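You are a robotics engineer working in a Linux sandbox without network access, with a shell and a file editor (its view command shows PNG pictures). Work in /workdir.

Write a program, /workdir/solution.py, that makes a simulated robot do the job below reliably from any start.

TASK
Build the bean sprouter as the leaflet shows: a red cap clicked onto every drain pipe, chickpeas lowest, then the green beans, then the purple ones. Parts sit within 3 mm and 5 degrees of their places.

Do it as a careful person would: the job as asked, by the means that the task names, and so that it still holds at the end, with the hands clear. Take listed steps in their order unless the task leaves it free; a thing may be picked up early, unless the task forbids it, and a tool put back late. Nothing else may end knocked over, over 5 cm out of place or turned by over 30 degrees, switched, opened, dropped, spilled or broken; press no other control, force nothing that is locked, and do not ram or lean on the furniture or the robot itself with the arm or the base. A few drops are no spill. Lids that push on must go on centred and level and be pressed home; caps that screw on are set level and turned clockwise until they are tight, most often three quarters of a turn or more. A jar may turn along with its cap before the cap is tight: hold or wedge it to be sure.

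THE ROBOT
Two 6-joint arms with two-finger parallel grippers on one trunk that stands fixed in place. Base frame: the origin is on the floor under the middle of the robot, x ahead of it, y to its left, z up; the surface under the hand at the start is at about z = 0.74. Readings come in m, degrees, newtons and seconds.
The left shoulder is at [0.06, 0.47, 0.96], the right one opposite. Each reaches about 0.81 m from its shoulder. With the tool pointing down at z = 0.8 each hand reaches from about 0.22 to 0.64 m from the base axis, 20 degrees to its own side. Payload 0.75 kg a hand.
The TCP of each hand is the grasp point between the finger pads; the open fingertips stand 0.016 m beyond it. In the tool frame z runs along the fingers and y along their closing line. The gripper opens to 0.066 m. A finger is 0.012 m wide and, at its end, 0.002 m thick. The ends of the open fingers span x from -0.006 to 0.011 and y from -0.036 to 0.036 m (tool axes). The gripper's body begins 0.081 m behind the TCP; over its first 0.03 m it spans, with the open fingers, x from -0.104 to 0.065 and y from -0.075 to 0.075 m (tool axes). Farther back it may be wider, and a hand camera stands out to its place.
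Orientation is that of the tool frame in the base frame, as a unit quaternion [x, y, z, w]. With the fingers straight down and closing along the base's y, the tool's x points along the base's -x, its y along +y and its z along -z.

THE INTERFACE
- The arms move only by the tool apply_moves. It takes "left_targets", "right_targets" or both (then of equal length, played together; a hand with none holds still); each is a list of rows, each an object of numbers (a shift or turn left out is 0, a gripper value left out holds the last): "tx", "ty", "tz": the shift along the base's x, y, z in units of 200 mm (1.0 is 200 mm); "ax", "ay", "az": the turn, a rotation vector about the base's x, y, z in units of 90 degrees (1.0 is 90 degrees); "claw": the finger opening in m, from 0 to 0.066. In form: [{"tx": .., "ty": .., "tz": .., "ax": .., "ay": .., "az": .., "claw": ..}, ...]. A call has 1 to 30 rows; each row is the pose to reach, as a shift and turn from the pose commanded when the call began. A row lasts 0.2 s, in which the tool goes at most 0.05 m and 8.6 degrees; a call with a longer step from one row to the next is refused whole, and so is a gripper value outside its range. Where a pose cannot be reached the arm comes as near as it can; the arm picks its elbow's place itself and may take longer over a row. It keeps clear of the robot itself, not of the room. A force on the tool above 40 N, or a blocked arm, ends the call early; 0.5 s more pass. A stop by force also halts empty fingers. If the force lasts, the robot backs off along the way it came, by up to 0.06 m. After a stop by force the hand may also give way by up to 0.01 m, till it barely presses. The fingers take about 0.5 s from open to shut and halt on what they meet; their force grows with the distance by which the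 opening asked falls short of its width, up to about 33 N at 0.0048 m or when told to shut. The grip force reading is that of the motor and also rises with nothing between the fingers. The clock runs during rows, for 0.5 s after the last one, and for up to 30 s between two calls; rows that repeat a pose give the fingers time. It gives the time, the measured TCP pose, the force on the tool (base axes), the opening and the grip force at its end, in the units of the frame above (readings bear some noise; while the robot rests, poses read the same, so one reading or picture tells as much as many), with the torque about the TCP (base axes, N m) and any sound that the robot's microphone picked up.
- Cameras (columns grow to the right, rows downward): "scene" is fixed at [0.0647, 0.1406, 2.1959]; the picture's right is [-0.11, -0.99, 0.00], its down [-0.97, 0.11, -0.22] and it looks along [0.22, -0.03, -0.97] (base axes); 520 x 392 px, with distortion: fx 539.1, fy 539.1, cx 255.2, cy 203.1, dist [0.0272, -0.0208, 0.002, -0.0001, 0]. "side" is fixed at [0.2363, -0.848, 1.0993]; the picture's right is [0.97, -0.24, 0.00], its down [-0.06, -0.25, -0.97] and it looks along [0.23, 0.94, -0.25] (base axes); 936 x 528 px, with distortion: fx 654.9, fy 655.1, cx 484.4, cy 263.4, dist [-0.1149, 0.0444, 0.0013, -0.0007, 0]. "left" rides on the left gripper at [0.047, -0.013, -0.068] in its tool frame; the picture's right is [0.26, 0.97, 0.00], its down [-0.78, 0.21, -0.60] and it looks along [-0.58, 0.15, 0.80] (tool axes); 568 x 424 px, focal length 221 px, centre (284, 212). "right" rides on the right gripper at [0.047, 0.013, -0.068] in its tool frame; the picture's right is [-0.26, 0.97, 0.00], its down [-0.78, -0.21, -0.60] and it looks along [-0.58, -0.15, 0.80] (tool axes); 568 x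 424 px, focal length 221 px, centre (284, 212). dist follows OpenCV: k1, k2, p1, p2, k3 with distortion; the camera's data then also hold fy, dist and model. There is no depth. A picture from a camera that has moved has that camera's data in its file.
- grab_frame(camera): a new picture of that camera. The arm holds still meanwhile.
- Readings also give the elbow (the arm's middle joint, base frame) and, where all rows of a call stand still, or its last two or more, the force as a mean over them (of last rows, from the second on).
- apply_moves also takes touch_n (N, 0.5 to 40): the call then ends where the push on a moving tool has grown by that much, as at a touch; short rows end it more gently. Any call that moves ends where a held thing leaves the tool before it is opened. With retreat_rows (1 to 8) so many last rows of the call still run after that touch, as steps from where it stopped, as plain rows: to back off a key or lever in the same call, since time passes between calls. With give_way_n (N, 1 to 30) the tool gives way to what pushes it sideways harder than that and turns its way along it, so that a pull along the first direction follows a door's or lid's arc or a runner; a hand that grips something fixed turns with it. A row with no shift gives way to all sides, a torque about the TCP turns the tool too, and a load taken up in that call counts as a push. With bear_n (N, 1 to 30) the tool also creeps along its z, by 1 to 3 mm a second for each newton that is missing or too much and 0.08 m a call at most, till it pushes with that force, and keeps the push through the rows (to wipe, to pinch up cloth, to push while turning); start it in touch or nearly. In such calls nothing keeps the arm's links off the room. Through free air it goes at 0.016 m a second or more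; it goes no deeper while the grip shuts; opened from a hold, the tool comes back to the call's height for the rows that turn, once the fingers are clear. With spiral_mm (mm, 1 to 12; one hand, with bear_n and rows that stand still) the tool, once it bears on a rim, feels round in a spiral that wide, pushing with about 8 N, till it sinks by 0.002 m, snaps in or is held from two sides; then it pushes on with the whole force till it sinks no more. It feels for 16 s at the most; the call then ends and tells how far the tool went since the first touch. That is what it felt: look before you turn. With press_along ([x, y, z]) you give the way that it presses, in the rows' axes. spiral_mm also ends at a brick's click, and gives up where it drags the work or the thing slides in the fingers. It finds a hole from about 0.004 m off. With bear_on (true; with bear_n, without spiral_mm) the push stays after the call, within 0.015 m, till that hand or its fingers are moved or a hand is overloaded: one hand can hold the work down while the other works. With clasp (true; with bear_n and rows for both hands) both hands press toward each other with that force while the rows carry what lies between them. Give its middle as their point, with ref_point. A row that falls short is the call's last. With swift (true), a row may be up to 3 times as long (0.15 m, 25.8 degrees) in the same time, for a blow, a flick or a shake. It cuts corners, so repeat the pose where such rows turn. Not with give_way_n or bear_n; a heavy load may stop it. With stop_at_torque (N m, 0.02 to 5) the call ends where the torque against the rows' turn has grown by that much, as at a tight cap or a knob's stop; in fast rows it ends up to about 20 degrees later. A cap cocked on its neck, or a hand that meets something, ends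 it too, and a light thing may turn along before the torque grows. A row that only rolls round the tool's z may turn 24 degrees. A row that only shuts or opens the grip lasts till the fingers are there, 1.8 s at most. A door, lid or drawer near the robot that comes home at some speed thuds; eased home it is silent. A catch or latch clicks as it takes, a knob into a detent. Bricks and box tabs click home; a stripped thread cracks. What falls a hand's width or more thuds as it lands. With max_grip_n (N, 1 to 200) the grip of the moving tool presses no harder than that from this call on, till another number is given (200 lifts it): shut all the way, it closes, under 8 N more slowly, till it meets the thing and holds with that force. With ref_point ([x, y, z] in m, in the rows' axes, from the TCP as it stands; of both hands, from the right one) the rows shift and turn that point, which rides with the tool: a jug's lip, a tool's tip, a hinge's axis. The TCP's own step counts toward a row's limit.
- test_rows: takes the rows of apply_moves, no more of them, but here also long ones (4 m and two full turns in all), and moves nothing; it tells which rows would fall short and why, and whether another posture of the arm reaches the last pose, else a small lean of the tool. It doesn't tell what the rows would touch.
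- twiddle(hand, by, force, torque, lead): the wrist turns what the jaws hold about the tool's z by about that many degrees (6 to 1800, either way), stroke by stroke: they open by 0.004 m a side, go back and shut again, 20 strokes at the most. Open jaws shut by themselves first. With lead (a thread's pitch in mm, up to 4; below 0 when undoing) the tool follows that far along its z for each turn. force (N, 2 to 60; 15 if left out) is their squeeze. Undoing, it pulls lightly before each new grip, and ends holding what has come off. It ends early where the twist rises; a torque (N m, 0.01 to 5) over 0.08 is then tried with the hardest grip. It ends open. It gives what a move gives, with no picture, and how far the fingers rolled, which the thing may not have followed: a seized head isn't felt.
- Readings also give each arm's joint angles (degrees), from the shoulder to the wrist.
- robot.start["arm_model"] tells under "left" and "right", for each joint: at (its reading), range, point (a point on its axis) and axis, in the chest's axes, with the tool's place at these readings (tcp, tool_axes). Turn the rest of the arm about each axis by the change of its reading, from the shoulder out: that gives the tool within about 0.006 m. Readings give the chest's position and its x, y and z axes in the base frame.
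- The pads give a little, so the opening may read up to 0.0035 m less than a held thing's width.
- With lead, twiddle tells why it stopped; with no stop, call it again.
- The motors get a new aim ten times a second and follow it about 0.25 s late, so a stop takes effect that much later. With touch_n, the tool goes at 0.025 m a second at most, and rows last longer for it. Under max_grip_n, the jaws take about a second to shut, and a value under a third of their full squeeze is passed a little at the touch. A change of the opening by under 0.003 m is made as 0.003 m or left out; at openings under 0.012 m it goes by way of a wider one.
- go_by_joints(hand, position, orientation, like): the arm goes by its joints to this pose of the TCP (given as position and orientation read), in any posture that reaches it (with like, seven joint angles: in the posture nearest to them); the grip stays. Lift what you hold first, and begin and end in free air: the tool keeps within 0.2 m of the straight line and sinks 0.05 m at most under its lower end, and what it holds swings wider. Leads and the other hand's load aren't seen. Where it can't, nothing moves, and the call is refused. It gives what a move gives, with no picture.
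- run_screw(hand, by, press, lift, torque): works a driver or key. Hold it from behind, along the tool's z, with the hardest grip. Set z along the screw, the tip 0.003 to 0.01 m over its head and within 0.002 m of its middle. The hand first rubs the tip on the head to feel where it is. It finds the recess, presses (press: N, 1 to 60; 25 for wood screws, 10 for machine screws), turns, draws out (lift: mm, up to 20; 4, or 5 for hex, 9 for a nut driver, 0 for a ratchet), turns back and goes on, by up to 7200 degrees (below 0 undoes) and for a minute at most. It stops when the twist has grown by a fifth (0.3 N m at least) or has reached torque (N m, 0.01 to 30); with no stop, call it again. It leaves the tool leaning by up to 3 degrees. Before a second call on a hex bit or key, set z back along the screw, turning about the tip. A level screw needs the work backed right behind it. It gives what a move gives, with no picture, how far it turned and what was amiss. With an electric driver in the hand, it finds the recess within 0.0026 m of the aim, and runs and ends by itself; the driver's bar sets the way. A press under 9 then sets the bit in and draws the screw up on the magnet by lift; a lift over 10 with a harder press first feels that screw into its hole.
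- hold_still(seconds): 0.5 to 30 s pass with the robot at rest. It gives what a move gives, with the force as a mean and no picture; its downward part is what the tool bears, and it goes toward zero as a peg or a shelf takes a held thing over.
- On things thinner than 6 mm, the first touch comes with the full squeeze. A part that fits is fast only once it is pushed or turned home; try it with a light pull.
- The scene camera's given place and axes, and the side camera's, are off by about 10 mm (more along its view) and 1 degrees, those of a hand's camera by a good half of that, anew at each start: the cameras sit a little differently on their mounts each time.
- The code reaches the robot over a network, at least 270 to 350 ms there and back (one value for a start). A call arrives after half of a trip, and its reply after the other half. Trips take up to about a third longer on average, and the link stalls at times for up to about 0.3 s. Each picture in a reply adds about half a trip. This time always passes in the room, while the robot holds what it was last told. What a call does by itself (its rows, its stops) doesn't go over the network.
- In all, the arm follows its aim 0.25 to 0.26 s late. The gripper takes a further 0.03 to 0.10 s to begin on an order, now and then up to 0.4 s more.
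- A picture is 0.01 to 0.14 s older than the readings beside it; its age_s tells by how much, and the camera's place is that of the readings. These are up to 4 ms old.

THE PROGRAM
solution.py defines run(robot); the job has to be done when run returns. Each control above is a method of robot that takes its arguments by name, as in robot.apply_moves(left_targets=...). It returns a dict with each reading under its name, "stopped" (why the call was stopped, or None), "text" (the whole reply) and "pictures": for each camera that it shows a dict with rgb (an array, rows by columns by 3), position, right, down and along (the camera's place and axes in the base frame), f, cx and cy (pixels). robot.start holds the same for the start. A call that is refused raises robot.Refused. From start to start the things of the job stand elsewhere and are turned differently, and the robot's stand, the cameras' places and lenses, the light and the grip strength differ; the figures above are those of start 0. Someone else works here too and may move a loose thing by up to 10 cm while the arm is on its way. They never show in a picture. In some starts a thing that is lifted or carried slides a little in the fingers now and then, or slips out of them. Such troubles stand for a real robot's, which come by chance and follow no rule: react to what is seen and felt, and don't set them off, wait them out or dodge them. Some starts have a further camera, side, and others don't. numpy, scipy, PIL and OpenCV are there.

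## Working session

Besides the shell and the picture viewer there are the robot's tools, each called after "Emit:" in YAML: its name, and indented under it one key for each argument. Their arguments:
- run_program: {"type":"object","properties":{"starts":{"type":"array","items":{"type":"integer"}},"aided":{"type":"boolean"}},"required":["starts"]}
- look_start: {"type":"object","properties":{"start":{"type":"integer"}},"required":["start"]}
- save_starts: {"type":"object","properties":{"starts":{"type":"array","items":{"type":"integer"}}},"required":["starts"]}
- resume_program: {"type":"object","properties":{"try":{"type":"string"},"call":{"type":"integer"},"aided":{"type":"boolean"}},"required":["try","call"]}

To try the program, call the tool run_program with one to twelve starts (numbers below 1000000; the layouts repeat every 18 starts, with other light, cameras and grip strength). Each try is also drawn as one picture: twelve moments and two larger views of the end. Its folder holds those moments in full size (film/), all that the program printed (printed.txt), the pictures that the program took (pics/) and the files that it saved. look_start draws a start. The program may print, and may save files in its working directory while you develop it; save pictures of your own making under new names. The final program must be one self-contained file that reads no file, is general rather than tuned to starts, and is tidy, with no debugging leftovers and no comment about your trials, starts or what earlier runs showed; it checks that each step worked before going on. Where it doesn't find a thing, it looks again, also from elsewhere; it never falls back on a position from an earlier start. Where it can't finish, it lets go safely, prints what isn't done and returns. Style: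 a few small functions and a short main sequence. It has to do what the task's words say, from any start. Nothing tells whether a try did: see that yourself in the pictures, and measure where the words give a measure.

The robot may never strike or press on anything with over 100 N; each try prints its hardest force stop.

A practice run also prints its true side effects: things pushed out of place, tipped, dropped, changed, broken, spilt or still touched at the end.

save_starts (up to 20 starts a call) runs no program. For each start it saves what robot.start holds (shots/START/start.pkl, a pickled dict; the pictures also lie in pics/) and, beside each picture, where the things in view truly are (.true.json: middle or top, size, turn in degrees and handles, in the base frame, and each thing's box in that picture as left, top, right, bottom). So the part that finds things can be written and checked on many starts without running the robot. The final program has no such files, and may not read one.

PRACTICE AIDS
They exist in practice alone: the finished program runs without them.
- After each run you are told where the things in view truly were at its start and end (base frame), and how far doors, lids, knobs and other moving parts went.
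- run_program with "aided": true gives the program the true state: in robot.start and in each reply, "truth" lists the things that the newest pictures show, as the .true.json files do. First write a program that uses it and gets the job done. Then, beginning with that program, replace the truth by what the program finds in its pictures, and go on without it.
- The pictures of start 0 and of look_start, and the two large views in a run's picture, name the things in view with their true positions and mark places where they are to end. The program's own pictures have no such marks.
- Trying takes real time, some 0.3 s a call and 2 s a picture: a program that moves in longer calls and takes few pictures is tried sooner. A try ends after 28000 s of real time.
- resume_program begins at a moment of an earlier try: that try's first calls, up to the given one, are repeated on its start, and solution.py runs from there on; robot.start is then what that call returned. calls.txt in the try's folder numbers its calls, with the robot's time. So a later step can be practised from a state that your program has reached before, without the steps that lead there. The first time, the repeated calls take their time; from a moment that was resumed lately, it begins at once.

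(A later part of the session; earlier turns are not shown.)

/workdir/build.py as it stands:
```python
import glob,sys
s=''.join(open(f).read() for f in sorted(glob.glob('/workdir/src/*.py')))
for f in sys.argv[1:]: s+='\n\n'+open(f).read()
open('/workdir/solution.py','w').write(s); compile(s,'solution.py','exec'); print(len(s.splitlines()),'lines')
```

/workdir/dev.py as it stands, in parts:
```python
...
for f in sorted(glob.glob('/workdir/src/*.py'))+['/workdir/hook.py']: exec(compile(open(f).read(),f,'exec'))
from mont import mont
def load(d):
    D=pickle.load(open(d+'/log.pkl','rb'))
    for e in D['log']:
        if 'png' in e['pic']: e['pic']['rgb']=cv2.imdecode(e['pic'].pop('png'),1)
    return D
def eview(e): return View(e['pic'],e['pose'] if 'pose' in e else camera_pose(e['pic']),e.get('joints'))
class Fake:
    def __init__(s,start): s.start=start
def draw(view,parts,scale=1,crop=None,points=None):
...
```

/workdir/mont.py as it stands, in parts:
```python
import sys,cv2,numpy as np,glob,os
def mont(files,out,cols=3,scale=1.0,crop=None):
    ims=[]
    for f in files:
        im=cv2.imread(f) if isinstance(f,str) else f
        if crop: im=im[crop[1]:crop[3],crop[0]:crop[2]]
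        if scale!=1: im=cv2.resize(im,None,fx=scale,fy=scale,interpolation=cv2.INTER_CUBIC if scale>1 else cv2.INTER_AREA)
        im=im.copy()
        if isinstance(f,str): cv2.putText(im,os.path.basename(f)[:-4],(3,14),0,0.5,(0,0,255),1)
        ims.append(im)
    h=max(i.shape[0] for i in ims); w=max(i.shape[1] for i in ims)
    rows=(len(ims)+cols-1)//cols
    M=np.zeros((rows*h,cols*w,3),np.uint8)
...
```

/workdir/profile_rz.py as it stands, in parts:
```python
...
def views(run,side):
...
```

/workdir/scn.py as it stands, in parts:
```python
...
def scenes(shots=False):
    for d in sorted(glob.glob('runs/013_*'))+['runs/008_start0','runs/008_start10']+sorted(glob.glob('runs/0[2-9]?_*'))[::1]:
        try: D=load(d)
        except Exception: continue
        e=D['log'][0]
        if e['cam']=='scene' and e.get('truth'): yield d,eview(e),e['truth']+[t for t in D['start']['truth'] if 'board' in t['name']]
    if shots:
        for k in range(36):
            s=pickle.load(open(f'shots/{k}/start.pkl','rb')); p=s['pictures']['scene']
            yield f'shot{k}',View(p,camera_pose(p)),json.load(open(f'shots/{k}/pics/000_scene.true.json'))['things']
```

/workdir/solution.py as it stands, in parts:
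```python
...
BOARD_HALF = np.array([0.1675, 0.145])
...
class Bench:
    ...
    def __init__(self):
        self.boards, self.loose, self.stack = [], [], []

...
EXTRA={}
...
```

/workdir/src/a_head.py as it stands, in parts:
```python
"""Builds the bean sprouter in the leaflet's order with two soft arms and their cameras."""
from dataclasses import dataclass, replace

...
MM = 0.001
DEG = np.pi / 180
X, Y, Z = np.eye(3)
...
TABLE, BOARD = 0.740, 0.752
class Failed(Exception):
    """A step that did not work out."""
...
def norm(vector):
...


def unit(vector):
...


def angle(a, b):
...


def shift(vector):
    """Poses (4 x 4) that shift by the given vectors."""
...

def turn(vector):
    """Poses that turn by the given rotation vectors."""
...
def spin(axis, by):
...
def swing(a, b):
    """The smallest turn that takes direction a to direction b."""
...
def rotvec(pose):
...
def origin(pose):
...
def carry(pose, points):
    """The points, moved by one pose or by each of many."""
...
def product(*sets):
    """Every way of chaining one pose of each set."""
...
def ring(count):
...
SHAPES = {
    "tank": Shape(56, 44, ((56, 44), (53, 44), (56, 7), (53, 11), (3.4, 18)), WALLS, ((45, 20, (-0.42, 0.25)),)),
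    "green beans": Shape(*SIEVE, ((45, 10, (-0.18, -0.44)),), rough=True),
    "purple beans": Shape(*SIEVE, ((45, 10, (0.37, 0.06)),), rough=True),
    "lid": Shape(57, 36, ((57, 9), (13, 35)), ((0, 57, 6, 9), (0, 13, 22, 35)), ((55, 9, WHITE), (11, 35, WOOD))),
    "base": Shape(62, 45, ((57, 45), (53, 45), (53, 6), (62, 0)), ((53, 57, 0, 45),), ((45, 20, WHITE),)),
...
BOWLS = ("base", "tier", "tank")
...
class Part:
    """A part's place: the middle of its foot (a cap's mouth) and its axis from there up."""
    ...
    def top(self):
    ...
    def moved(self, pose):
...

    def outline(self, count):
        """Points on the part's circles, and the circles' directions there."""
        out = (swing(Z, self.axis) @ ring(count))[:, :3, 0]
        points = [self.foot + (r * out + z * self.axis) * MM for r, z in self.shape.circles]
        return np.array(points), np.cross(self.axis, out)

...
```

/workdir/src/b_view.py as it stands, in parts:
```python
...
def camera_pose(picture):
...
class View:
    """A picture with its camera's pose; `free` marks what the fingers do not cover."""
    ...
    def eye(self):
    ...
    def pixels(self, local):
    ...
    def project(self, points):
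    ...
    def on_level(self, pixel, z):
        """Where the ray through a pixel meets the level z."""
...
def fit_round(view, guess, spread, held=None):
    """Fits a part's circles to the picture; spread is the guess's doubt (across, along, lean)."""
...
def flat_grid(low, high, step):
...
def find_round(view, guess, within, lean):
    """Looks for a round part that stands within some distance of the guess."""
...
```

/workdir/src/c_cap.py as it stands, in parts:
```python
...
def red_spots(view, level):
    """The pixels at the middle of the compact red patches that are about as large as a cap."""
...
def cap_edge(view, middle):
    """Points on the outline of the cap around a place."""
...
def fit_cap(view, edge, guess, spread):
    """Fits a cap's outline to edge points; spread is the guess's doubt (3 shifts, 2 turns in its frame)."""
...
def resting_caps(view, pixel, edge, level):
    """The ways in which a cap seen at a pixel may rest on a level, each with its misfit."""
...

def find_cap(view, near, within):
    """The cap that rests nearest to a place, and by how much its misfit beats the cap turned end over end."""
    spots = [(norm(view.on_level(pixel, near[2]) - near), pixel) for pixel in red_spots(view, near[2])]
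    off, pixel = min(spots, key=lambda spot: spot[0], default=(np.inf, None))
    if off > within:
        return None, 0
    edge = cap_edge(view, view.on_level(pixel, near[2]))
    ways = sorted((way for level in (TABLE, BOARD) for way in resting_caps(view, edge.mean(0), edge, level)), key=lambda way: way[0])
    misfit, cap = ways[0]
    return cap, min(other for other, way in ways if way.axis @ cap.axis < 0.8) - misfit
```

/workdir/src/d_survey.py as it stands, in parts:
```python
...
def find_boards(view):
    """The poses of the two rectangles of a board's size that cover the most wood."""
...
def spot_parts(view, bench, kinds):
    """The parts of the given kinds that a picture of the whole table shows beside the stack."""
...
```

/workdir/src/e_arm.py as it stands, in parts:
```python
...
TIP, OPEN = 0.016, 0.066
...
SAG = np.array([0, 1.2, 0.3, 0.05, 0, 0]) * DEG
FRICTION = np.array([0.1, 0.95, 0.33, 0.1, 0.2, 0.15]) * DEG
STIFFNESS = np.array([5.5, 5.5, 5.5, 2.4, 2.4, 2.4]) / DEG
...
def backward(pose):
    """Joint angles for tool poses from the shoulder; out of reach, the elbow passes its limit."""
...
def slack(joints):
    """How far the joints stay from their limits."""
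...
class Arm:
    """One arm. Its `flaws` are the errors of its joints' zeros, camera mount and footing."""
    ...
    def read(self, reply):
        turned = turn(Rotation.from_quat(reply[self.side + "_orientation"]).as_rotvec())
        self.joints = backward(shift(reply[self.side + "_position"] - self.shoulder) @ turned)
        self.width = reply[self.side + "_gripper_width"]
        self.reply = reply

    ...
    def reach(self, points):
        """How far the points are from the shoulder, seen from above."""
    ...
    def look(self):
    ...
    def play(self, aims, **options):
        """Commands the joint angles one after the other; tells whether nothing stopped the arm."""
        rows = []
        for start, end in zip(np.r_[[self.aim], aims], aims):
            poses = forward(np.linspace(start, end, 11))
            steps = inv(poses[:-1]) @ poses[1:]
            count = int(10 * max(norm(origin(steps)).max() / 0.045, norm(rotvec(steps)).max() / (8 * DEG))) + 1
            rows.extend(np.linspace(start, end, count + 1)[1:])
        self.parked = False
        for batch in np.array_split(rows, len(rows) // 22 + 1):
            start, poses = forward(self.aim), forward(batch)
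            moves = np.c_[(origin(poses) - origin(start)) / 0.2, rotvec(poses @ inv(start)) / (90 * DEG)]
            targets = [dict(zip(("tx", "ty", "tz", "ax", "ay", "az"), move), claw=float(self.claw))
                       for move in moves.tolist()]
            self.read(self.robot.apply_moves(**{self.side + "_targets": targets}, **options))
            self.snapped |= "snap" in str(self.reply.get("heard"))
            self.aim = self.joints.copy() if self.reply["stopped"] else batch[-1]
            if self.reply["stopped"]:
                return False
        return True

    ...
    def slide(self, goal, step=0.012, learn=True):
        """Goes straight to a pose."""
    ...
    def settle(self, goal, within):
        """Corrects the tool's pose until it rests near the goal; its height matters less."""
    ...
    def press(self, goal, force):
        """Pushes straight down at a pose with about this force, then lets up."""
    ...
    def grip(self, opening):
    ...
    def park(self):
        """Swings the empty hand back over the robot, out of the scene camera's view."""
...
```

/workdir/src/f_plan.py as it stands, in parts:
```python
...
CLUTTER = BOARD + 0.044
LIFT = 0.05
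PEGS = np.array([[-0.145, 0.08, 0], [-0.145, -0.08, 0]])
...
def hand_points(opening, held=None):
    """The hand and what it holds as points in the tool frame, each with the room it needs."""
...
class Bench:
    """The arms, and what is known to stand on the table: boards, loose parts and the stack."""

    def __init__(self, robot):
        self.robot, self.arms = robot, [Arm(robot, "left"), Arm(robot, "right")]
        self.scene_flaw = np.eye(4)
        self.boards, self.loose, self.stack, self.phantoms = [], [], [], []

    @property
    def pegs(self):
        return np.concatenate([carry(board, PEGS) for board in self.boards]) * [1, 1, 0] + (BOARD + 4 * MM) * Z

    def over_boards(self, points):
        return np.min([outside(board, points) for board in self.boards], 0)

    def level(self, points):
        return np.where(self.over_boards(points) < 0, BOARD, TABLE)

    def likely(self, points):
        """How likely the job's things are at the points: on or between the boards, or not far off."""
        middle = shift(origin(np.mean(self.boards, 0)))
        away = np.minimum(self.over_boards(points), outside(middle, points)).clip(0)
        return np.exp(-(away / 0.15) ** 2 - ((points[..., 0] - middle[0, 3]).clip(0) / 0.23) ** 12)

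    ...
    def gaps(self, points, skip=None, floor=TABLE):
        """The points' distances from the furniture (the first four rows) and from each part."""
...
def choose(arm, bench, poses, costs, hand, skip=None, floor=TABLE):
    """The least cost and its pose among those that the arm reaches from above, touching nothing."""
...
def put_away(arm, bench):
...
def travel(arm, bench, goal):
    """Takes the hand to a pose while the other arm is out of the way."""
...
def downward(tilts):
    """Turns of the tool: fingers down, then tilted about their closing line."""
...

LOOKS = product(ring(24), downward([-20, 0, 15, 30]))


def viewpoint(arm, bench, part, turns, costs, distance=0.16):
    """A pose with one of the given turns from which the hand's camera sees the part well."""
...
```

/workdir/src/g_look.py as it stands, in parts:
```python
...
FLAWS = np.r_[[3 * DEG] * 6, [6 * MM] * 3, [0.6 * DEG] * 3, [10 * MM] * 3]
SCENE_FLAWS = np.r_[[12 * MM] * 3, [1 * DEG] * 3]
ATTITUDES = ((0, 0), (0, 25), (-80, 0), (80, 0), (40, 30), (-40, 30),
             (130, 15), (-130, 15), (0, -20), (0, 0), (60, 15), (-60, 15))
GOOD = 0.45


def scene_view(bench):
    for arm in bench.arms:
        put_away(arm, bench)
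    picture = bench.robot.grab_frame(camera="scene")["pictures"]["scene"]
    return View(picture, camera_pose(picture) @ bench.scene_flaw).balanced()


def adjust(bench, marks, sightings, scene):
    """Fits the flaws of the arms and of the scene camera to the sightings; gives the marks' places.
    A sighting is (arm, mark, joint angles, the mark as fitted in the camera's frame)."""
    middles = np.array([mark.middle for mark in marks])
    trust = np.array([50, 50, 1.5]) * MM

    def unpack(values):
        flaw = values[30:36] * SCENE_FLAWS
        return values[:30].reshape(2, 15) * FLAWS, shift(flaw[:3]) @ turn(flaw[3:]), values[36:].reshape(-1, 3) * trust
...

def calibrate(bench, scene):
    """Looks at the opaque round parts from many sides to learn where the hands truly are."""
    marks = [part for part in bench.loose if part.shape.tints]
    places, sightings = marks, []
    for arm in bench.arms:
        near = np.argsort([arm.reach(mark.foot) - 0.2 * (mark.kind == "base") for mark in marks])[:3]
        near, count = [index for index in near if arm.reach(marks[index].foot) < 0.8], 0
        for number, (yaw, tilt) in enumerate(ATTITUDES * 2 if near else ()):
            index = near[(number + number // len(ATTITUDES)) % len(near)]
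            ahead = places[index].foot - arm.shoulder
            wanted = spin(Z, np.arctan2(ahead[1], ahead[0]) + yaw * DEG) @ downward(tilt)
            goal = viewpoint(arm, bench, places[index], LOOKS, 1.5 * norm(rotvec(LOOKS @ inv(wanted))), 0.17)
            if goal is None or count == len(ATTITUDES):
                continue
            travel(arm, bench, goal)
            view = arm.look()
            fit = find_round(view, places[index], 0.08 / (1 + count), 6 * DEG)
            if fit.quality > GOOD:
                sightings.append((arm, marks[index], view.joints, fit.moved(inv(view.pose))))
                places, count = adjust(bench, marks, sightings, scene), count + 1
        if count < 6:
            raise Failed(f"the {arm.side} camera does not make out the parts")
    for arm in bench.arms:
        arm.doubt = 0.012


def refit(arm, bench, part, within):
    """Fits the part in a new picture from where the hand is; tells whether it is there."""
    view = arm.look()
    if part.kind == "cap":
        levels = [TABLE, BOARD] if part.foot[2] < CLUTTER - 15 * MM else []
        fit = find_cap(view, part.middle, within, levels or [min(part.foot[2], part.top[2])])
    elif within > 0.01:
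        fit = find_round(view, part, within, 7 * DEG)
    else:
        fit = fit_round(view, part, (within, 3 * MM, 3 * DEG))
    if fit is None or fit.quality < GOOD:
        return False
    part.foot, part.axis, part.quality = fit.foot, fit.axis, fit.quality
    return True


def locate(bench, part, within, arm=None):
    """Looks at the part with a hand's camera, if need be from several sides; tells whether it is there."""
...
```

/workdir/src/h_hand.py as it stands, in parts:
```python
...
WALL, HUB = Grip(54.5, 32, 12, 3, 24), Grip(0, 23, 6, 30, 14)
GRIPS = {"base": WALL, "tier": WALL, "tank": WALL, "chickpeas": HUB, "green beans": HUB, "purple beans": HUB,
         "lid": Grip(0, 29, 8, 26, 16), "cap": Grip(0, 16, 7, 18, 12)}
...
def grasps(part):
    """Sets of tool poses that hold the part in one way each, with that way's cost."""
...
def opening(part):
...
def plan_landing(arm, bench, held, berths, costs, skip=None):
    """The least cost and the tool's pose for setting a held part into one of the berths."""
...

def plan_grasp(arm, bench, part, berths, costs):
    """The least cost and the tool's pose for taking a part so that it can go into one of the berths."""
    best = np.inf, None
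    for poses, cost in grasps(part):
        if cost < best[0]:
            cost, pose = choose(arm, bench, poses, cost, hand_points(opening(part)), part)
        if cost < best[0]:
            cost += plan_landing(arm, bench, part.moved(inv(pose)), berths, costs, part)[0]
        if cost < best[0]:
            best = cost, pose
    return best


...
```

```bash
cd /workdir && python3 - <<'E'
s=open('src/a_head.py').read()
s=s.replace("from dataclasses import","from contextlib import suppress\nfrom dataclasses import")
s=s.replace('''    def outline(self''','''    def onto(self, other):
        """The smallest move that takes this part to another's place."""
        return shift(other.middle) @ swing(self.axis, other.axis) @ shift(-self.middle)

    def outline(self''')
open('src/a_head.py','w').write(s)

s=open('src/c_cap.py').read()
a=s.index('def find_cap')
s=s[:a]+'''def find_cap(view, near, within, levels):
    """The cap that rests on one of the levels nearest to a place, or None."""
    spots = [(norm(view.on_level(pixel, near[2]) - near), pixel) for pixel in red_spots(view, near[2])]
    off, pixel = min(spots, key=lambda spot: spot[0], default=(np.inf, None))
    if off > within:
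        return None
    edge = cap_edge(view, view.on_level(pixel, near[2]))
    ways = [way for level in levels for way in resting_caps(view, edge.mean(0), edge, level)]
    return min(ways, key=lambda way: way[0])[1]
'''
open('src/c_cap.py','w').write(s)

s=open('src/f_plan.py').read()
s=s.replace("LIFT = 0.05","LIFT = 0.06").replace("self.scene_flaw = np.eye(4)","self.scene_flaws = np.zeros(6)").replace("self.boards, self.loose, self.stack, self.phantoms = [], [], [], []","self.boards, self.loose, self.stack = [], [], []")
s=s.replace('''    def over_boards''','''    @property
    def bowl(self):
        """The uppermost bowl of the stack."""
        return [part for part in self.stack if part.kind in BOWLS][-1]

    def over_boards''')
s=s.replace('''    def likely(''','''    def levels(self, point):
        """The levels on which a small thing at the point may rest."""
        if self.stack and norm((point - self.bowl.foot)[:2]) < 52 * MM:
            return [self.bowl.foot[2] + 4 * MM]
        return [TABLE, BOARD] if abs(self.over_boards(point)) < 15 * MM else [self.level(point)]

    def likely(''')
open('src/f_plan.py','w').write(s)

s=open('src/g_look.py').read()
s=s.replace("camera_pose(picture) @ bench.scene_flaw)","camera_pose(picture) @ displacement(bench.scene_flaws))")
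s=s.replace('''def scene_view''','''def displacement(flaws):
    return shift(flaws[:3]) @ turn(flaws[3:])


def scene_view''')
a=s.index('def adjust'); b=s.index('def calibrate')
s=s[:a]+'''def sighting_misfit(arm, flaws, places, sightings):
    """How far the marks' places and upright axes are from where the arm saw them, in their usual errors."""
    marks, joints, ends = (np.array(column) for column in zip(*sightings))
    cameras = arm.camera(joints, flaws)
    middles, axes = np.einsum("nij,nkj->kni", cameras[:, :3, :3], ends)
    off = np.c_[(middles + origin(cameras) - places[marks]) / (0.6 * MM), axes[:, :2] / (0.5 * DEG)]
    return off * 0.16 / norm(ends[:, :1])


def adjust(bench, scene, spotted, places, sightings):
    """Fits the flaws of both arms and of the scene camera to the sightings; gives the marks' places."""
    usual = np.r_[FLAWS, FLAWS, SCENE_FLAWS, [50 * MM, 50 * MM, 1.5 * MM] * len(places)]

    def unpack(values):
        left, right, camera, moves = np.split(values * usual, [15, 30, 36])
        return (left, right), camera, spotted + moves.reshape(-1, 3)

    def misfit(values):
        flaws, camera, places = unpack(values)
        offs = [scene.pixels(carry(inv(scene.pose @ displacement(camera)), places)) - scene.project(spotted)]
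        offs += [sighting_misfit(arm, own, places, sightings[arm])
                 for arm, own in zip(bench.arms, flaws) if sightings[arm]]
        offs = [off / (1 + (off ** 2).mean(1, keepdims=True) / 4) ** 0.3 for off in offs]
        return np.concatenate([off.ravel() for off in offs] + [values])

    start = np.concatenate([arm.flaws for arm in bench.arms] + [bench.scene_flaws, (places - spotted).ravel()])
    flaws, bench.scene_flaws, places = unpack(least_squares(misfit, start / usual, ftol=1e-4).x)
    bench.arms[0].flaws, bench.arms[1].flaws = flaws
    return places


'''+s[b:]
a=s.index('def calibrate'); b=s.index('def refit')
s=s[:a]+'''def sight(arm, bench, mark, attitude, within):
    """Fits a mark from a pose near the given yaw and tilt; gives the fit in the camera's frame, or None."""
    ahead = mark.foot - arm.shoulder
    wanted = spin(Z, np.arctan2(ahead[1], ahead[0]) + attitude[0] * DEG) @ downward(attitude[1])
    goal = viewpoint(arm, bench, mark, LOOKS, 1.5 * norm(rotvec(LOOKS @ inv(wanted))), 0.17)
    if goal is None:
        return None
    travel(arm, bench, goal)
    view = arm.look()
    fit = find_round(view, mark, within, 6 * DEG)
    return fit.moved(inv(view.pose)) if fit.quality > GOOD else None


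def calibrate(bench, scene):
    """Looks at the opaque round parts from many sides to learn where the hands truly are."""
    marks = [part for part in bench.loose if part.shape.tints]
    places = spotted = np.array([mark.middle for mark in marks])
    sightings = {arm: [] for arm in bench.arms}
    for arm, seen in sightings.items():
        near = np.argsort([arm.reach(mark.foot) - 0.2 * (mark.kind == "base") for mark in marks])[:3]
        for index, attitude in zip(np.resize(near, 30), ATTITUDES * 2):
            mark = marks[index].moved(shift(places[index] - spotted[index]))
            fit = len(seen) < len(ATTITUDES) and sight(arm, bench, mark, attitude, 0.02 + 0.06 / (1 + len(seen)))
            if fit:
                seen.append((index, arm.joints, [fit.middle, fit.axis]))
                places = adjust(bench, scene, spotted, places, sightings)
        if len(seen) < 6:
            raise Failed(f"the {arm.side} camera does not make out the parts")
        arm.doubt = 0.012


'''+s[b:]
s=s.replace('''        levels = [TABLE, BOARD] if part.foot[2] < CLUTTER - 15 * MM else []
        fit = find_cap(view, part.middle, within, levels or [min(part.foot[2], part.top[2])])
''','''        fit = find_cap(view, part.middle, within + 10 * MM, bench.levels(part.middle))
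''')
open('src/g_look.py','w').write(s)

s=open('src/h_hand.py').read()
s=s.replace("LOOKS = product(ring(24), downward([-20, 0, 15, 30]))\n","")
a=s.index('def plan_grasp')
s=s[:a]+'''def plan_grasp(bench, part, berths, costs):
    """The least cost, the arm and its tool's pose for taking a part so that it can go into one of the berths."""
    best = np.inf, None, None
    for arm in sorted(bench.arms, key=lambda arm: arm.reach(part.foot)):
        for poses, cost in grasps(part):
            if cost < best[0]:
                cost, pose = choose(arm, bench, poses, cost, hand_points(opening(part)), part)
            if cost < best[0]:
                cost += plan_landing(arm, bench, part.moved(inv(pose)), berths, costs, part)[0]
            if cost < best[0]:
                best = cost, arm, pose
    return best


def gripping(arm):
    return arm.held is not None and 0.2 < arm.width / (GRIPS[arm.held.kind].width * MM) < 2


def measure_held(arm, view, doubt):
    """Finds how the part sits in the fingers; gives it as it stands in the room."""
    guess = arm.held.moved(arm.pose)
    for spread in (doubt, 3 * doubt) if gripping(arm) else ():
        if guess.kind == "cap":
            fit = fit_cap(view, cap_edge(view, guess.middle), guess, np.r_[[spread] * 3, [spread / 0.02] * 2])[0]
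        else:
            fit = fit_round(view, guess, (spread, spread, spread / 0.06))
        if fit.quality > FAIR:
            arm.held = fit.moved(inv(arm.pose))
            return fit
    raise Failed(f"the {guess.kind} is not in the hand")


def pick(arm, bench, part, pose):
    """Checks from above that the part is still there, takes it with the tool at the pose and lifts it."""
    arm.claw, planned = OPEN, replace(part)
    travel(arm, bench, shift(LIFT * Z) @ pose)
    if not refit(arm, bench, part, 3 * MM) or angle(part.axis, planned.axis) > 20 * DEG:
        raise Failed(f"the {part.kind} has moved")
    arm.claw, pose = opening(part), planned.onto(part) @ pose
    arm.slide(shift(0.02 * Z) @ pose)
    arm.settle(shift(0.02 * Z) @ pose, 2.5 * MM)
    arm.slide(pose, 6 * MM)
    if origin(arm.pose)[2] > origin(pose)[2] + 5 * MM:
        raise Failed(f"the fingers do not get down to the {part.kind}")
    arm.settle(pose, 1.5 * MM)
    arm.grip(0.0)
    arm.held = part.moved(inv(arm.pose))
    bench.loose.remove(part)
    arm.slide(shift(LIFT * Z) @ arm.pose)
    measure_held(arm, arm.look(), 3 * MM)


def hover(arm, bench, berths, costs, height):
    """Brings the held part to a height over one of the berths; gives the tool's pose for the berth."""
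    pose = plan_landing(arm, bench, arm.held, berths, costs)[1]
    if pose is None:
        raise Failed(f"no room to set the {arm.held.kind} down")
    berth = arm.held.moved(pose)
    travel(arm, bench, shift((height + 0.04) * Z) @ pose)
    arm.slide(shift((height + 0.012) * Z) @ pose)
    measure_held(arm, arm.look(), 1 * MM)
    pose = arm.held.moved(pose).onto(berth) @ pose
    arm.slide(shift(height * Z) @ pose)
    return pose


def release(arm, bench):
    """Opens the fingers and draws them up; gives the part where it should now be."""
    part, arm.held = arm.held.moved(arm.pose), None
    bench.loose.append(part)
    arm.grip(opening(part))
    arm.slide(shift(LIFT * Z) @ arm.pose)
    return part
'''
open('src/h_hand.py','w').write(s)
s=open('src/g_look.py').read()
s=s.replace("GOOD = 0.45","GOOD, FAIR = 0.45, 0.35")
open('src/g_look.py','w').write(s)
E
cat > src/i_task.py <<'E'


# ---------------------------------------------------------------- the job

STEPS = ["base", "tier", "cap", "chickpeas", "tier", "cap", "green beans",
         "tier", "cap", "purple beans", "tank", "cap", "lid"]
ON_RIM = {"base": 39, "tier": 37, "tank": 38}
INSIDE = {"cap": 4, "chickpeas": 9, "green beans": 9, "purple beans": 9}
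ENTRY = {"base": 0, "cap": 15, "chickpeas": 19, "green beans": 19, "purple beans": 19}


def flat_spots(bench, part, room):
    """Places where the part stands flat on the table or a board, with some room around it."""
    spots, radius = flat_grid((0.26, -0.5), (0.6, 0.5), 0.005).reshape(-1, 3), part.shape.radius * MM
    spots[:, 2] = bench.level(spots)
    near_edge = origin(np.mean(bench.boards, 0))[0] - BOARD_HALF[0]
    free = (abs(bench.over_boards(spots)) > radius + 0.015) & (spots[:, 0] > near_edge + radius - 0.025)
    free &= norm(spots[:, None] - bench.pegs).min(1) > radius + 0.025
    for other in bench.loose + bench.stack:
        if other is not part:
            free &= norm((spots - other.middle)[:, :2]) > radius + other.shape.radius * MM + room
    return spots[free]


def seat_for(bench, part):
    """Where the part is to end: the base where both arms reach it best, the others on the stack."""
    if part.kind != "base":
        rise = INSIDE.get(part.kind, ON_RIM[bench.bowl.kind])
        return Part(part.kind, bench.bowl.foot + rise * MM * Z, Z)
    spots = np.r_[flat_spots(bench, part, 0.012), [part.foot]]
    spots = spots[spots[:, 2] < TABLE + 6 * MM]
    return Part("base", spots[np.max([arm.reach(spots) for arm in bench.arms], 0).argmin()], Z)


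def seated(part, seat):
    across, along = norm((part.middle - seat.middle)[:2]), abs(part.middle - seat.middle)[2]
    if part.kind == "base":
        return across < 0.02 and part.lean < 3 * DEG
    if part.kind == "cap":
        return across < 3 * MM and part.lean < 10 * DEG
    return across < 2.5 * MM and along < 3 * MM and part.lean < 2.2 * DEG


def resting(kind, leans):
    """Poses in which a part that leans by these angles hangs just over a spot."""
    shape, leans = SHAPES[kind], np.array(leans) * DEG
    heights = shape.height / 2 * abs(np.cos(leans)) + shape.radius * abs(np.sin(leans)) + 0.5
    return shift(np.outer(heights * MM, Z)) @ spin(Y, leans) @ shift(-shape.height / 2 * MM * Z)


def halfway_berths(bench, part, giver):
    """Berths from which the part can be taken on to the stack, with costs: first standing, then lying."""
    goal = bench.stack[0].foot if bench.stack else part.foot * X
    taker = min(bench.arms, key=lambda arm: max(arm.reach(goal), 0.62) + 0.001 * (arm is not giver))
    spots = flat_spots(bench, part, 0.03)
    room = bench.gaps(spots + 0.02 * Z, part)[4:].min(0, initial=1)
    costs = ((taker.reach(spots) - 0.42) / 0.15) ** 2 + (giver.reach(spots) / 0.6) ** 8 + np.exp(1.5 - room / 0.04)
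    chosen = []
    for index in np.argsort(costs):
        if len(chosen) < 5 and all(norm(spots[index] - spots[other]) > 0.05 for other in chosen):
            chosen.append(index)
    leans = np.array([0, 10, 20] if part.kind == "cap" else [0])
    berths = product(shift(spots[chosen]), ring(24), resting(part.kind, leans), ring(2))
    yield berths, np.repeat(np.add.outer(costs[chosen], np.tile((leans / 15) ** 2, 24)), 2)
    if part.kind == "cap":
        leans = np.array([90, 105, 120])
        berths = product(shift(spots[chosen]), ring(24), resting("cap", leans), ring(2))
        askew = angle(berths[:, :3, 2] * [1, 1, 0], (giver.shoulder - origin(berths)) * [1, 1, 0])
        costs = np.repeat(np.add.outer(costs[chosen], np.tile(((leans - 90) / 25) ** 2, 24)), 2)
        yield berths, costs + (askew / (40 * DEG)) ** 2


def set_aside(arm, bench, berths, costs):
    pose = hover(arm, bench, berths, costs, 8 * MM)
    arm.slide(pose, 4 * MM, learn=False)
    return release(arm, bench)


def relay(bench, part):
    """Moves the part to a free spot: a cap onto its mouth, or else so that it can be stood up next."""
    giver = min(bench.arms, key=lambda arm: arm.reach(part.foot))
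    for berths, costs in halfway_berths(bench, part, giver):
        _, arm, pose = plan_grasp(bench, part, berths, costs)
        if arm:
            pick(arm, bench, part, pose)
            return arm, set_aside(arm, bench, berths, costs)
    raise Failed(f"no way to take the {part.kind}")


def sight_stack(arm, bench, seat):
    """Sees the held part and the stack's top in one picture, and puts the stack where it is seen."""
    bowl, pose = bench.bowl, plan_landing(arm, bench, arm.held, seat.frame @ ring(36), 0)[1]
    attitude = arm.pose if pose is None else pose
    turns = spin(Z, np.array([0, 15, -15, 30, -30]) * DEG) @ shift(-origin(attitude)) @ attitude
    travel(arm, bench, viewpoint(arm, bench, bowl, turns, np.array([0, 0.5, 0.5, 1, 1]), 0.17))
    view = arm.look()
    held = measure_held(arm, view, 1.5 * MM)
    for spread in (3 * MM, 8 * MM):
        fit = fit_round(view, bowl, (spread, 1.5 * MM, 1 * DEG), held)
        if fit.quality > FAIR:
            move = (fit.top - bowl.top) * [1, 1, 0]
            for part in bench.stack + [seat]:
                part.foot = part.foot + move
            return
    raise Failed("the stack is not where it was")


def mount(arm, bench, seat):
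    """Lowers the held part into its seat and lets go; a cap is pushed until it clicks."""
    if bench.stack:
        sight_stack(arm, bench, seat)
    height = (ENTRY.get(seat.kind, 7) + 3) * MM
    pose = hover(arm, bench, seat.frame @ ring(36), 0, height)
    arm.settle(shift(height * Z) @ pose, 0.8 * MM)
    arm.snapped = False
    arm.slide(pose, 3 * MM, learn=False)
    for force in (12, 18, 22) if seat.kind == "cap" else ():
        if not arm.snapped:
            arm.press(pose, force)
    return release(arm, bench)


def press_home(arm, bench, cap):
    """Presses on the cap's top with the shut fingers until it clicks."""
    tilts = np.array([0, 10, -10, 20, -20, 30, -30])
    tips = downward(tilts) @ shift(np.outer(np.sign(tilts) * -4 * MM, X) - TIP * Z)
    poses = product(shift(cap.top + 2 * MM * Z), ring(24), tips)
    pose = choose(arm, bench, poses, np.tile((tilts / 20) ** 2, 24), hand_points(0), cap)[1]
    arm.claw = 0.0
    travel(arm, bench, None if pose is None else shift(0.04 * Z) @ pose)
    arm.settle(shift(6 * MM * Z) @ pose, 1 * MM)
    arm.slide(pose, 3 * MM, learn=False)
    for force in (25, 35, 45, 55):
        if not arm.snapped:
            arm.press(shift(-2 * MM * Z) @ pose, force)
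    arm.slide(shift(LIFT * Z) @ arm.pose)


def install(bench, part):
    """Moves the part, by way of free spots where it must, until it is seen in its seat."""
    arm, seat = None, seat_for(bench, part)
    for _ in range(7):
        if seated(part, seat):
            break
        ready = part.kind != "cap" or part.lean < 10 * DEG
        cost, arm, pose = plan_grasp(bench, part, seat.frame @ ring(36), 0) if ready else (np.inf, None, None)
        if cost < (2 if part.kind == "cap" else np.inf):
            pick(arm, bench, part, pose)
            part = mount(arm, bench, seat)
            there = locate(bench, part, 4 * MM, arm) or locate(bench, part, 0.04, arm)
        else:
            arm, part = relay(bench, part)
            there = locate(bench, part, 0.04)
        if not there:
            raise Failed(f"the {part.kind} is not where it was set down")
    else:
        raise Failed(f"the {part.kind} does not sit in its place")
    if part.kind == "cap" and not (arm and arm.snapped):
        arm = min(bench.arms, key=lambda arm: arm.reach(part.foot))
        arm.snapped = False
        press_home(arm, bench, part)
    bench.loose.remove(part)
    bench.stack.append(replace(seat, foot=np.r_[part.top[:2], TABLE]) if part.kind == "base" else seat)


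def overviews(bench):
    """Pictures of the table: two from the scene camera, then some from high over each side."""
    yield from (scene_view(bench) for _ in range(2))
    for arm in bench.arms:
        for x in (0.3, 0.42):
            travel(arm, bench, shift([x, 0.27 * arm.sign, 1.03]) @ downward(0))
            yield arm.look()


def find(bench, kind, attempt):
    """A loose part of the kind, seen from close by; each attempt prefers another one."""
    for number, view in enumerate(overviews(bench)):
        spotted = spot_parts(view, bench, STEPS[len(bench.stack):] if view.joints is None else [kind])
        bench.loose = spotted if view.joints is None else bench.loose + spotted
        middle = origin(np.mean(bench.boards, 0))
        parts = sorted((part for part in spotted if part.kind == kind),
                       key=lambda part: norm(part.foot - middle) - part.quality)
        for part in np.roll(parts, -attempt)[:number + 1]:
            if locate(bench, part, 0.03):
                return part
            bench.loose.remove(part)
    raise Failed(f"no {kind} is to be found")


def let_go(arm, bench):
    """After trouble: draws the hand up, sets down what it still holds and opens it."""
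    with suppress(Failed):
        if arm.held and not gripping(arm):
            arm.held = None
        if not arm.held:
            arm.grip(min(arm.width + 0.012, OPEN))
        arm.slide(shift(0.04 * Z) @ arm.pose)
    if arm.held:
        with suppress(Failed):
            for berths, costs in halfway_berths(bench, arm.held.moved(arm.pose), arm):
                if arm.held and plan_landing(arm, bench, arm.held, berths, costs)[1] is not None:
                    set_aside(arm, bench, berths, costs)
    arm.held = None


def add(bench, kind):
    """Adds a part of the kind to the stack, starting over when something goes wrong."""
    for attempt in range(6):
        try:
            return install(bench, find(bench, kind, attempt))
        except Failed as trouble:
            print(f"{kind}: {trouble}")
            for arm in bench.arms:
                if not arm.parked:
                    let_go(arm, bench)
    raise Failed(f"the {kind} could not be put in")


def get_ready(bench):
    for arm in bench.arms:
        arm.park()
    scene = scene_view(bench)
    bench.boards = list(find_boards(scene))
    bench.loose = spot_parts(scene, bench, STEPS)
    calibrate(bench, scene)
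    scene.pose = scene.pose @ displacement(bench.scene_flaws)
    bench.boards = list(find_boards(scene))
    bench.loose = spot_parts(scene, bench, STEPS)


def run(robot):
    bench = Bench(robot)
    try:
        get_ready(bench)
        for kind in STEPS:
            add(bench, kind)
        for arm in bench.arms:
            put_away(arm, bench)
    except (Failed, robot.Refused) as trouble:
        print(f"Stopped, as {trouble}. Not done: {', '.join(STEPS[len(bench.stack):])}.")
E
python3 build.py
```

```text
1309 lines
```

```bash
cd /workdir && wc -l src/*.py && df -h /workdir | tail -1 && rm -f ba0.pkl && cp hook.py hook_old.py && cat > hook.py <<'E'
# dev only
import pickle, time, traceback, copy, sys
np.set_printoptions(linewidth=200,suppress=True,precision=1)
NAMES={'sprouter base':'base','sprouter tier':'tier','water tank':'tank','chickpea sieve':'chickpeas','mung bean sieve':'green beans','adzuki bean sieve':'purple beans','sprouter lid':'lid','siphon cap':'cap'}
LOG=[]; MOVES=[]; TRUTH=[None]; EXTRA={}; SNAP={}; TRACE=[]; SPY=[None]; T0=time.time()
def say(*a):
    s=SPY[0]; line='%d|%.0f '%((s.n,s.t) if s else (0,0))+' '.join('%.2f'%x if isinstance(x,(float,np.floating)) else str(x) for x in a); TRACE.append(line)
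    if s: open('trace.txt','a').write(line+'\n')
def tpart(t):
    k=NAMES[t['name']]; c=np.array(t['centre']); tilt=t.get('tilt',0)
    if k=='cap' or tilt>3 or 'foot_top_z' not in t:
        a=(spin(Z,t.get('yaw',0)*DEG)@spin(Y,tilt*DEG))[:3,2] if k=='cap' else Z.copy()
        return Part(k,c-a*SHAPES[k].height*MM/2,a,tilt)
    return Part(k,c-Z*SHAPES[k].height*MM/2,Z.copy(),tilt)
def true(p):
    c=[tpart(t) for t in TRUTH[0] or [] if NAMES.get(t['name'])==p.kind]
    c=min(c,key=lambda q:norm(q.middle-p.middle),default=None)
    return c if c and norm(c.middle-p.middle)<.12 else None
def vs(p):
    t=true(p); return '%s %s lean %.1f q %.2f'%(p.kind,(p.middle/MM).round(),p.lean/DEG,p.quality)+(' err %s tilt %d'%((p.middle-t.middle)/MM,t.quality) if t else '')
class Spy:
    def __init__(s,robot): s.robot=robot; s.start=robot.start; s.Refused=robot.Refused; s.n=0; s.t=0; s.tag=''; TRUTH[0]=robot.start.get('truth'); SPY[0]=s
    def __getattr__(s,name):
        def call(**kw):
            s.n+=1; r=getattr(s.robot,name)(**kw); s.t=r.get('t',s.t)
            if name=='grab_frame':
                p=dict(r['pictures'][kw['camera']]); p.pop('rgb')
                LOG.append(dict(n=s.n,cam=kw['camera'],pic=p,truth=r.get('truth'),tag='/'.join(f.name for f in traceback.extract_stack()[-8:] if f.name in('sight','locate','pick','hover','sight_stack','scene_view','overviews'))))
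                TRUTH[0]=r.get('truth')
            else:
                odd=[l for l in r['text'].splitlines() if not l.startswith(('t:','left_','right_','chest','left joints','right joints','stops so far')) and 'joints allow' not in l]
                if r.get('stopped') or odd: say('  !!',name,r.get('stopped'),odd)
            return r
        return call
def wrap(name,after,before=None,owner=None):
    f=getattr(owner,name) if owner else globals()[name]
    def g(*a,**k):
        t=time.process_time(); b=before(*a,**k) if before else None; r=f(*a,**k); after(r,b,time.process_time()-t,*a,**k); return r
    setattr(owner,name,g) if owner else globals().__setitem__(name,g)
def bare(p): return p and dict(p.__dict__)
def tilt(pose): return 'tilt %.0f'%(angle(pose[:3,2],-Z)/DEG)
def off(arm,pose): return '%s %s'%((origin(arm.pose)-origin(pose))/MM,rotvec(arm.pose@inv(pose))/DEG)
def rel(bench,p):
    a,b=true(p),bench.stack and true(bench.bowl)
    return 'TRUE rel %s tilt %d'%((a.middle-b.middle-Z*(a.shape.height-b.shape.height)*MM/2)/MM,a.quality) if a and b else ''
wrap('follow',lambda r,b,t,s,path,learn=True:MOVES.append(dict(n=s.robot.n,side=s.side,q0=b[0],path=path,lag=b[1],q=s.joints.copy(),learn=learn,held=s.held and s.held.kind,force=s.reply[s.side+'_force'])),lambda s,*a,**k:(s.joints.copy(),s.lag.copy()),Arm)
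wrap('look',lambda v,b,t,s:LOG[-1].update(joints=v.joints,pose=v.pose,held=bare(s.held),tool=s.pose),None,Arm)
wrap('settle',lambda r,b,t,s,goal,w:say('   settle',s.robot.n-b,off(s,goal)),lambda s,*a:s.robot.n,Arm)
wrap('press',lambda r,b,t,s,goal,f:say('   press',f,off(s,goal),s.snapped,s.width/MM),None,Arm)
wrap('grip',lambda r,b,t,s,o:say('   grip',o/MM,s.width/MM),None,Arm)
wrap('sight',lambda r,b,t,arm,bench,m,att,w:say(' sight',arm.side,att,r and vs(r.moved(arm.camera(arm.joints))),r and (r.moved(arm.camera(arm.joints)).middle-m.middle)/MM,'cpu',t))
def cal(places,b,t,bench,scene,spotted,p0,S):
    EXTRA['cal']=dict(spotted=spotted,places=places,S={a.side:s for a,s in S.items()})
    if sum(map(len,S.values()))%12==0: say(' adjust cpu',t,[(a.flaws/FLAWS,np.sqrt((sighting_misfit(a,a.flaws,places,S[a])**2).mean(0))) for a in bench.arms if S[a]],bench.scene_flaws/SCENE_FLAWS)
wrap('adjust',cal)
def refitted(r,b,t,arm,bench,p,w): LOG[-1].update(guess=b,fit=bare(p),ok=r,within=w,levels=bench.levels(p.middle),below=bare(bench.stack and bench.bowl)); say('  refit',arm.side,r,vs(p),'moved',(p.foot-b['foot'])/MM,rel(bench,p) if bench.stack and norm((p.foot-bench.bowl.foot)[:2])<.05 else '','cpu',t)
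wrap('refit',refitted,lambda arm,bench,p,w:bare(p))
wrap('measure_held',lambda f,b,t,arm,v,d:say('  held',vs(f),'shift',(f.middle-b.middle)@arm.pose[:3,:3]/MM,(f.axis-b.axis)@arm.pose[:3,:3]/DEG,'w',arm.width/MM),lambda arm,v,d:arm.held.moved(arm.pose))
wrap('plan_grasp',lambda r,b,t,bench,p,*a:say('  plan',p.kind,r[0],r[1] and r[1].side,r[1] and tilt(r[2]),'cpu',t))
wrap('sight_stack',lambda r,b,t,arm,bench,seat:(LOG[-1].update(guess=b,fit=bare(bench.bowl)),say('  stack',vs(bench.bowl),'moved',(bench.bowl.foot-b['foot'])/MM)),lambda arm,bench,seat:bare(bench.bowl))
wrap('hover',lambda r,b,t,arm,bench,*a:say('  hover',tilt(r),rel(bench,arm.held.moved(LOG[-1]['tool'])),'est',bench.stack and (arm.held.moved(LOG[-1]['tool']).middle-bench.bowl.middle-Z*(arm.held.shape.height-bench.bowl.shape.height)*MM/2)/MM))
wrap('release',lambda r,b,t,arm,bench:say('  release',b),lambda arm,bench:(arm.held.moved(arm.pose).foot/MM,bench.stack and (arm.held.moved(arm.pose).foot-bench.bowl.foot)/MM,'F',arm.reply[arm.side+'_force']))
def snap(bench,tag):
    SNAP[bench.robot.n]=pickle.dumps(dict(tag=tag,boards=bench.boards,scene_flaws=bench.scene_flaws,stack=[bare(p) for p in bench.stack],loose=[bare(p) for p in bench.loose],
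        arms=[{k:(bare(v) if k=='held' else [(w.free,w.focal,w.centre) for w in v] if k=='views' else v) for k,v in a.__dict__.items() if k not in('robot','reply')} for a in bench.arms])); dump(bench.robot)
def restore(robot,folder,n):
    D=pickle.loads(pickle.load(open('/workdir/runs/'+folder+'/log.pkl','rb'))['snap'][n]); b=Bench.__new__(Bench); b.robot=robot; robot.n=n; b.arms=[]
    b.boards,b.scene_flaws,b.stack,b.loose=D['boards'],D['scene_flaws'],[Part(**p) for p in D['stack']],[Part(**p) for p in D['loose']]
    for d in D['arms']:
        a=Arm.__new__(Arm); a.__dict__.update(d); a.robot=robot; a.held=a.held and Part(**a.held); a.reply=robot.start; vs_=[]
        for free,focal,centre in d['views']: v=View.__new__(View); v.free,v.focal,v.centre=free,focal,centre; vs_.append(v)
        a.views=vs_; b.arms.append(a)
    return b
wrap('add',lambda r,b,t,bench,k:say('DONE',k,'real %.0f'%(time.time()-T0)),lambda bench,k:(say('STEP',k),snap(bench,k)))
wrap('mount',lambda *a:0,lambda arm,bench,seat:snap(bench,'mount'))
def dump(spy): pickle.dump(dict(log=LOG,moves=MOVES,start={k:v for k,v in spy.start.items() if k!='pictures'},extra=EXTRA,snap=SNAP),open('log.pkl','wb'))
_print=print
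def print(*a): _print(*a); say('PRINT',*a)
def devrun(f):
    def run(robot):
        spy=Spy(robot)
        try: f(spy)
        except Exception: print(traceback.format_exc()[-900:])
        dump(spy); print('calls',spy.n,'pics',len(LOG),'real %.0f'%(time.time()-T0))
    return run
run=devrun(run)
E
python3 - <<'E'
s=open('/workdir/dev.py').read()
s=s.replace("""        if 'png' in e['pic']: e['pic']['rgb']=cv2.imdecode(e['pic'].pop('png'),1)
""","""        if 'png' in e['pic']: e['pic']['rgb']=cv2.imdecode(e['pic'].pop('png'),1)
        e['dir']=d
""").replace("def eview(e): return","""def eview(e):
    if 'rgb' not in e['pic']: e['pic']['rgb']=cv2.imread('%s/pics/%03d_%s.png'%(e['dir'],e['n'],e['cam']))[:,:,::-1]
    return""").replace("from mont import mont","import builtins; print=builtins.print\nfrom mont import mont")
open('/workdir/dev.py','w').write(s)
E
head -30 runs/012_start0/calls.txt | cut -c1-150 | head -5; tail -8 runs/012_start0/calls.txt | cut -c1-150
```

```text
  184 src/a_head.py
  192 src/b_view.py
   86 src/c_cap.py
   36 src/d_survey.py
  165 src/e_arm.py
  179 src/f_plan.py
  109 src/g_look.py
  118 src/h_hand.py
  240 src/i_task.py
 1309 total
/dev/vda        252G  2.1G   80G   3% /
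1 2.2 s go_by_joints
2 4.0 s go_by_joints
3 4.3 s grab_frame
4 8.9 s apply_moves
5 9.1 s grab_frame
127 232.3 s grab_frame
128 234.7 s apply_moves
129 236.1 s apply_moves
130 236.3 s grab_frame
131 238.7 s apply_moves
132 240.1 s apply_moves
133 240.3 s grab_frame
134 242.9 s apply_moves
```

```bash
cd /workdir && cat > sim.py <<'E'
"""kinematic dry run with perfect vision: python3 sim.py layout [seed] [-v]"""
from dev import *
def world(k,rng):
    T=json.load(open(f'shots/{k}/pics/000_scene.true.json'))['things']
    more=json.load(open(f'shots/{k+18}/pics/000_scene.true.json'))['things']+sum([load(d)['log'][0]['truth'] for d in glob.glob('runs/013_*') if int(d.split('start')[1])%18==k],[])
    for t in more:
        if not any(u['name']==t['name'] and np.allclose(u['centre'],t['centre'],atol=.01) for u in T): T.append(t)
    boards=[shift(t['centre'])@spin(Z,(t['yaw']+90)*DEG) for t in T if 'board' in t['name']]; parts=[]
    for t in T:
        if t['name'] in NAMES:
            if t['name']=='siphon cap': t['yaw']=rng.uniform(0,360); t.setdefault('tilt',90)
            p=tpart(t)
            if p.kind=='tier' and t.get('tilt',0)>3: a=(spin(Z,70*DEG)@spin(Y,t['tilt']*DEG))[:3,2]; p=Part('tier',p.middle-a*.022,a)
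            parts.append(p)
    return boards,parts
class Rob:
    class Refused(Exception): pass
    def __init__(s,k): s.start=pickle.load(open(f'shots/{k}/start.pkl','rb')); s.r=dict(s.start); s.n=0; s.t=0; s.P={h:shift(s.start[h+'_position'])@turn(Rotation.from_quat(s.start[h+'_orientation']).as_rotvec()) for h in('left','right')}; s.worst=9
    def rep(s):
        s.n+=1; s.t+=.85
        for h in s.P: s.r[h+'_position']=origin(s.P[h]).tolist(); s.r[h+'_orientation']=Rotation.from_matrix(s.P[h][:3,:3]).as_quat().tolist()
        return dict(s.r,heard='snap')
    def go_by_joints(s,hand,position,orientation,like): s.P[hand]=shift(position)@turn(Rotation.from_quat(orientation).as_rotvec()); return s.rep()
    def apply_moves(s,**kw):
        for h in s.P:
            if h+'_targets' in kw:
                P0=s.P[h].copy(); arm=[a for a in B.arms if a.side==h][0]; assert len(kw[h+'_targets'])<=30
                for r in kw[h+'_targets']:
                    P=turn(np.array([r['ax'],r['ay'],r['az']])*90*DEG)@P0; P[:3,3]=origin(P0)+.2*np.array([r['tx'],r['ty'],r['tz']]); d=inv(s.P[h])@P
                    assert norm(origin(d))<.05 and norm(rotvec(d))<8.6*DEG; s.P[h]=P; s.t+=.2
                    if norm(origin(d))>.014:
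                        g=B.gaps(carry(P,hand_points(arm.claw,arm.held)[0])).min(1)
                        if g.min()<.006: print('  close',s.n,h,g.argmin(),g.min()/MM,[f.name for f in traceback.extract_stack()[-12:] if f.name!='g'][-7:-3])
                    if slack(backward(shift(-arm.shoulder)@P))<-4*DEG: print('  limit',backward(shift(-arm.shoulder)@P)/DEG)
        return s.rep()
    def grab_frame(s,camera): s.n+=1; s.t+=2.4; return dict(pictures=s.start['pictures'])
FRICTION*=0; SAG*=0; STIFFNESS*=1e3
k=int(sys.argv[1]); rng=np.random.default_rng(int(sys.argv[2]) if len(sys.argv)>2 else 0); rob=Rob(k); B=Bench(rob); B.boards,B.loose=world(k,rng); NOTES=[]
def say(*a):
    if '-v' in sys.argv: print(*a)
    if 'plan' in a[0]: NOTES.append('%s:%s%s/%.1f'%(a[1][:3],a[3] and a[3][0],a[4] and a[4][5:],a[2]))
def dump(r): pass
def refit(arm,bench,p,w):
    arm.look()
    if p.kind=='cap' and p.foot[2]<.775:
        m=p.middle; p.axis=Z if p.lean<30*DEG else -Z if p.lean>150*DEG else unit(p.axis*[1,1,0]); m[2]=bench.level(m)+(.012 if p.axis[2] else .009); p.foot=m-p.axis*.012
    return True
def measure_held(arm,v,d): return arm.held.moved(arm.pose)
def gripping(arm): return arm.held is not None
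def fit_round(view,g,*a): return replace(g,quality=1)
def scene_view(bench):
    for arm in bench.arms: put_away(arm,bench)
    return B.arms[0].views[0]
def spot_parts(view,bench,kinds): return list(bench.loose)
for a in B.arms: a.park(); a.doubt=.012
t0=time.time()
try:
    for kind in STEPS:
        if any(p.kind==kind for p in B.loose): add(B,kind)
        else: print('missing',kind); B.stack.append(seat_for(B,Part(kind,Z,Z)))
except Failed as e: print('FAILED',e)
print(k,'site',B.stack[0].foot[:2]/MM,'calls',rob.n,'time %.0f cpu %.0f'%(rob.t,time.time()-t0),' '.join(NOTES))
E
python3 sim.py 0 0 2>&1 | tail -30
```

```text
Traceback (most recent call last):
  File "/workdir/sim.py", line 59, in <module>
    if any(p.kind==kind for p in B.loose): add(B,kind)
                                           ~~~^^^^^^^^
  File "/workdir/hook.py", line 38, in g
    t=time.process_time(); b=before(*a,**k) if before else None; r=f(*a,**k); after(r,b,time.process_time()-t,*a,**k); return r
                                                                   ~^^^^^^^^
  File "/workdir/src/i_task.py", line 210, in add
    return install(bench, find(bench, kind, attempt))
                          ~~~~^^^^^^^^^^^^^^^^^^^^^^
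  File "/workdir/src/i_task.py", line 184, in find
    if locate(bench, part, 0.03):
       ~~~~~~^^^^^^^^^^^^^^^^^^^
  File "/workdir/src/g_look.py", line 106, in locate
    if refit(arm, bench, part, within):
       ~~~~~^^^^^^^^^^^^^^^^^^^^^^^^^^
  File "/workdir/hook.py", line 38, in g
    t=time.process_time(); b=before(*a,**k) if before else None; r=f(*a,**k); after(r,b,time.process_time()-t,*a,**k); return r
                                                                   ~^^^^^^^^
  File "/workdir/src/g_look.py", line 87, in refit
    view = arm.look()
  File "/workdir/hook.py", line 38, in g
    t=time.process_time(); b=before(*a,**k) if before else None; r=f(*a,**k); after(r,b,time.process_time()-t,*a,**k); return r
                                                                              ~~~~~^^^^^^^^^^^^^^^^^^^^^^^^^^^^^^^^^^
  File "/workdir/hook.py", line 47, in <lambda>
    wrap('look',lambda v,b,t,s:LOG[-1].update(joints=v.joints,pose=v.pose,held=bare(s.held),tool=s.pose),None,Arm)
                               ~~~^^^^
IndexError: list index out of range
```

```bash
cd /workdir && sed -i "s/^from dev import \*/exec(open('dev.py').read()); LOG.append({})/" sim.py && python3 sim.py 0 0 2>&1 | tail -30 | cut -c1-600
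```

```text
Still running in the background as job /tmp/bash_jobs.1000/38083e215de2 (pid 3219).
```

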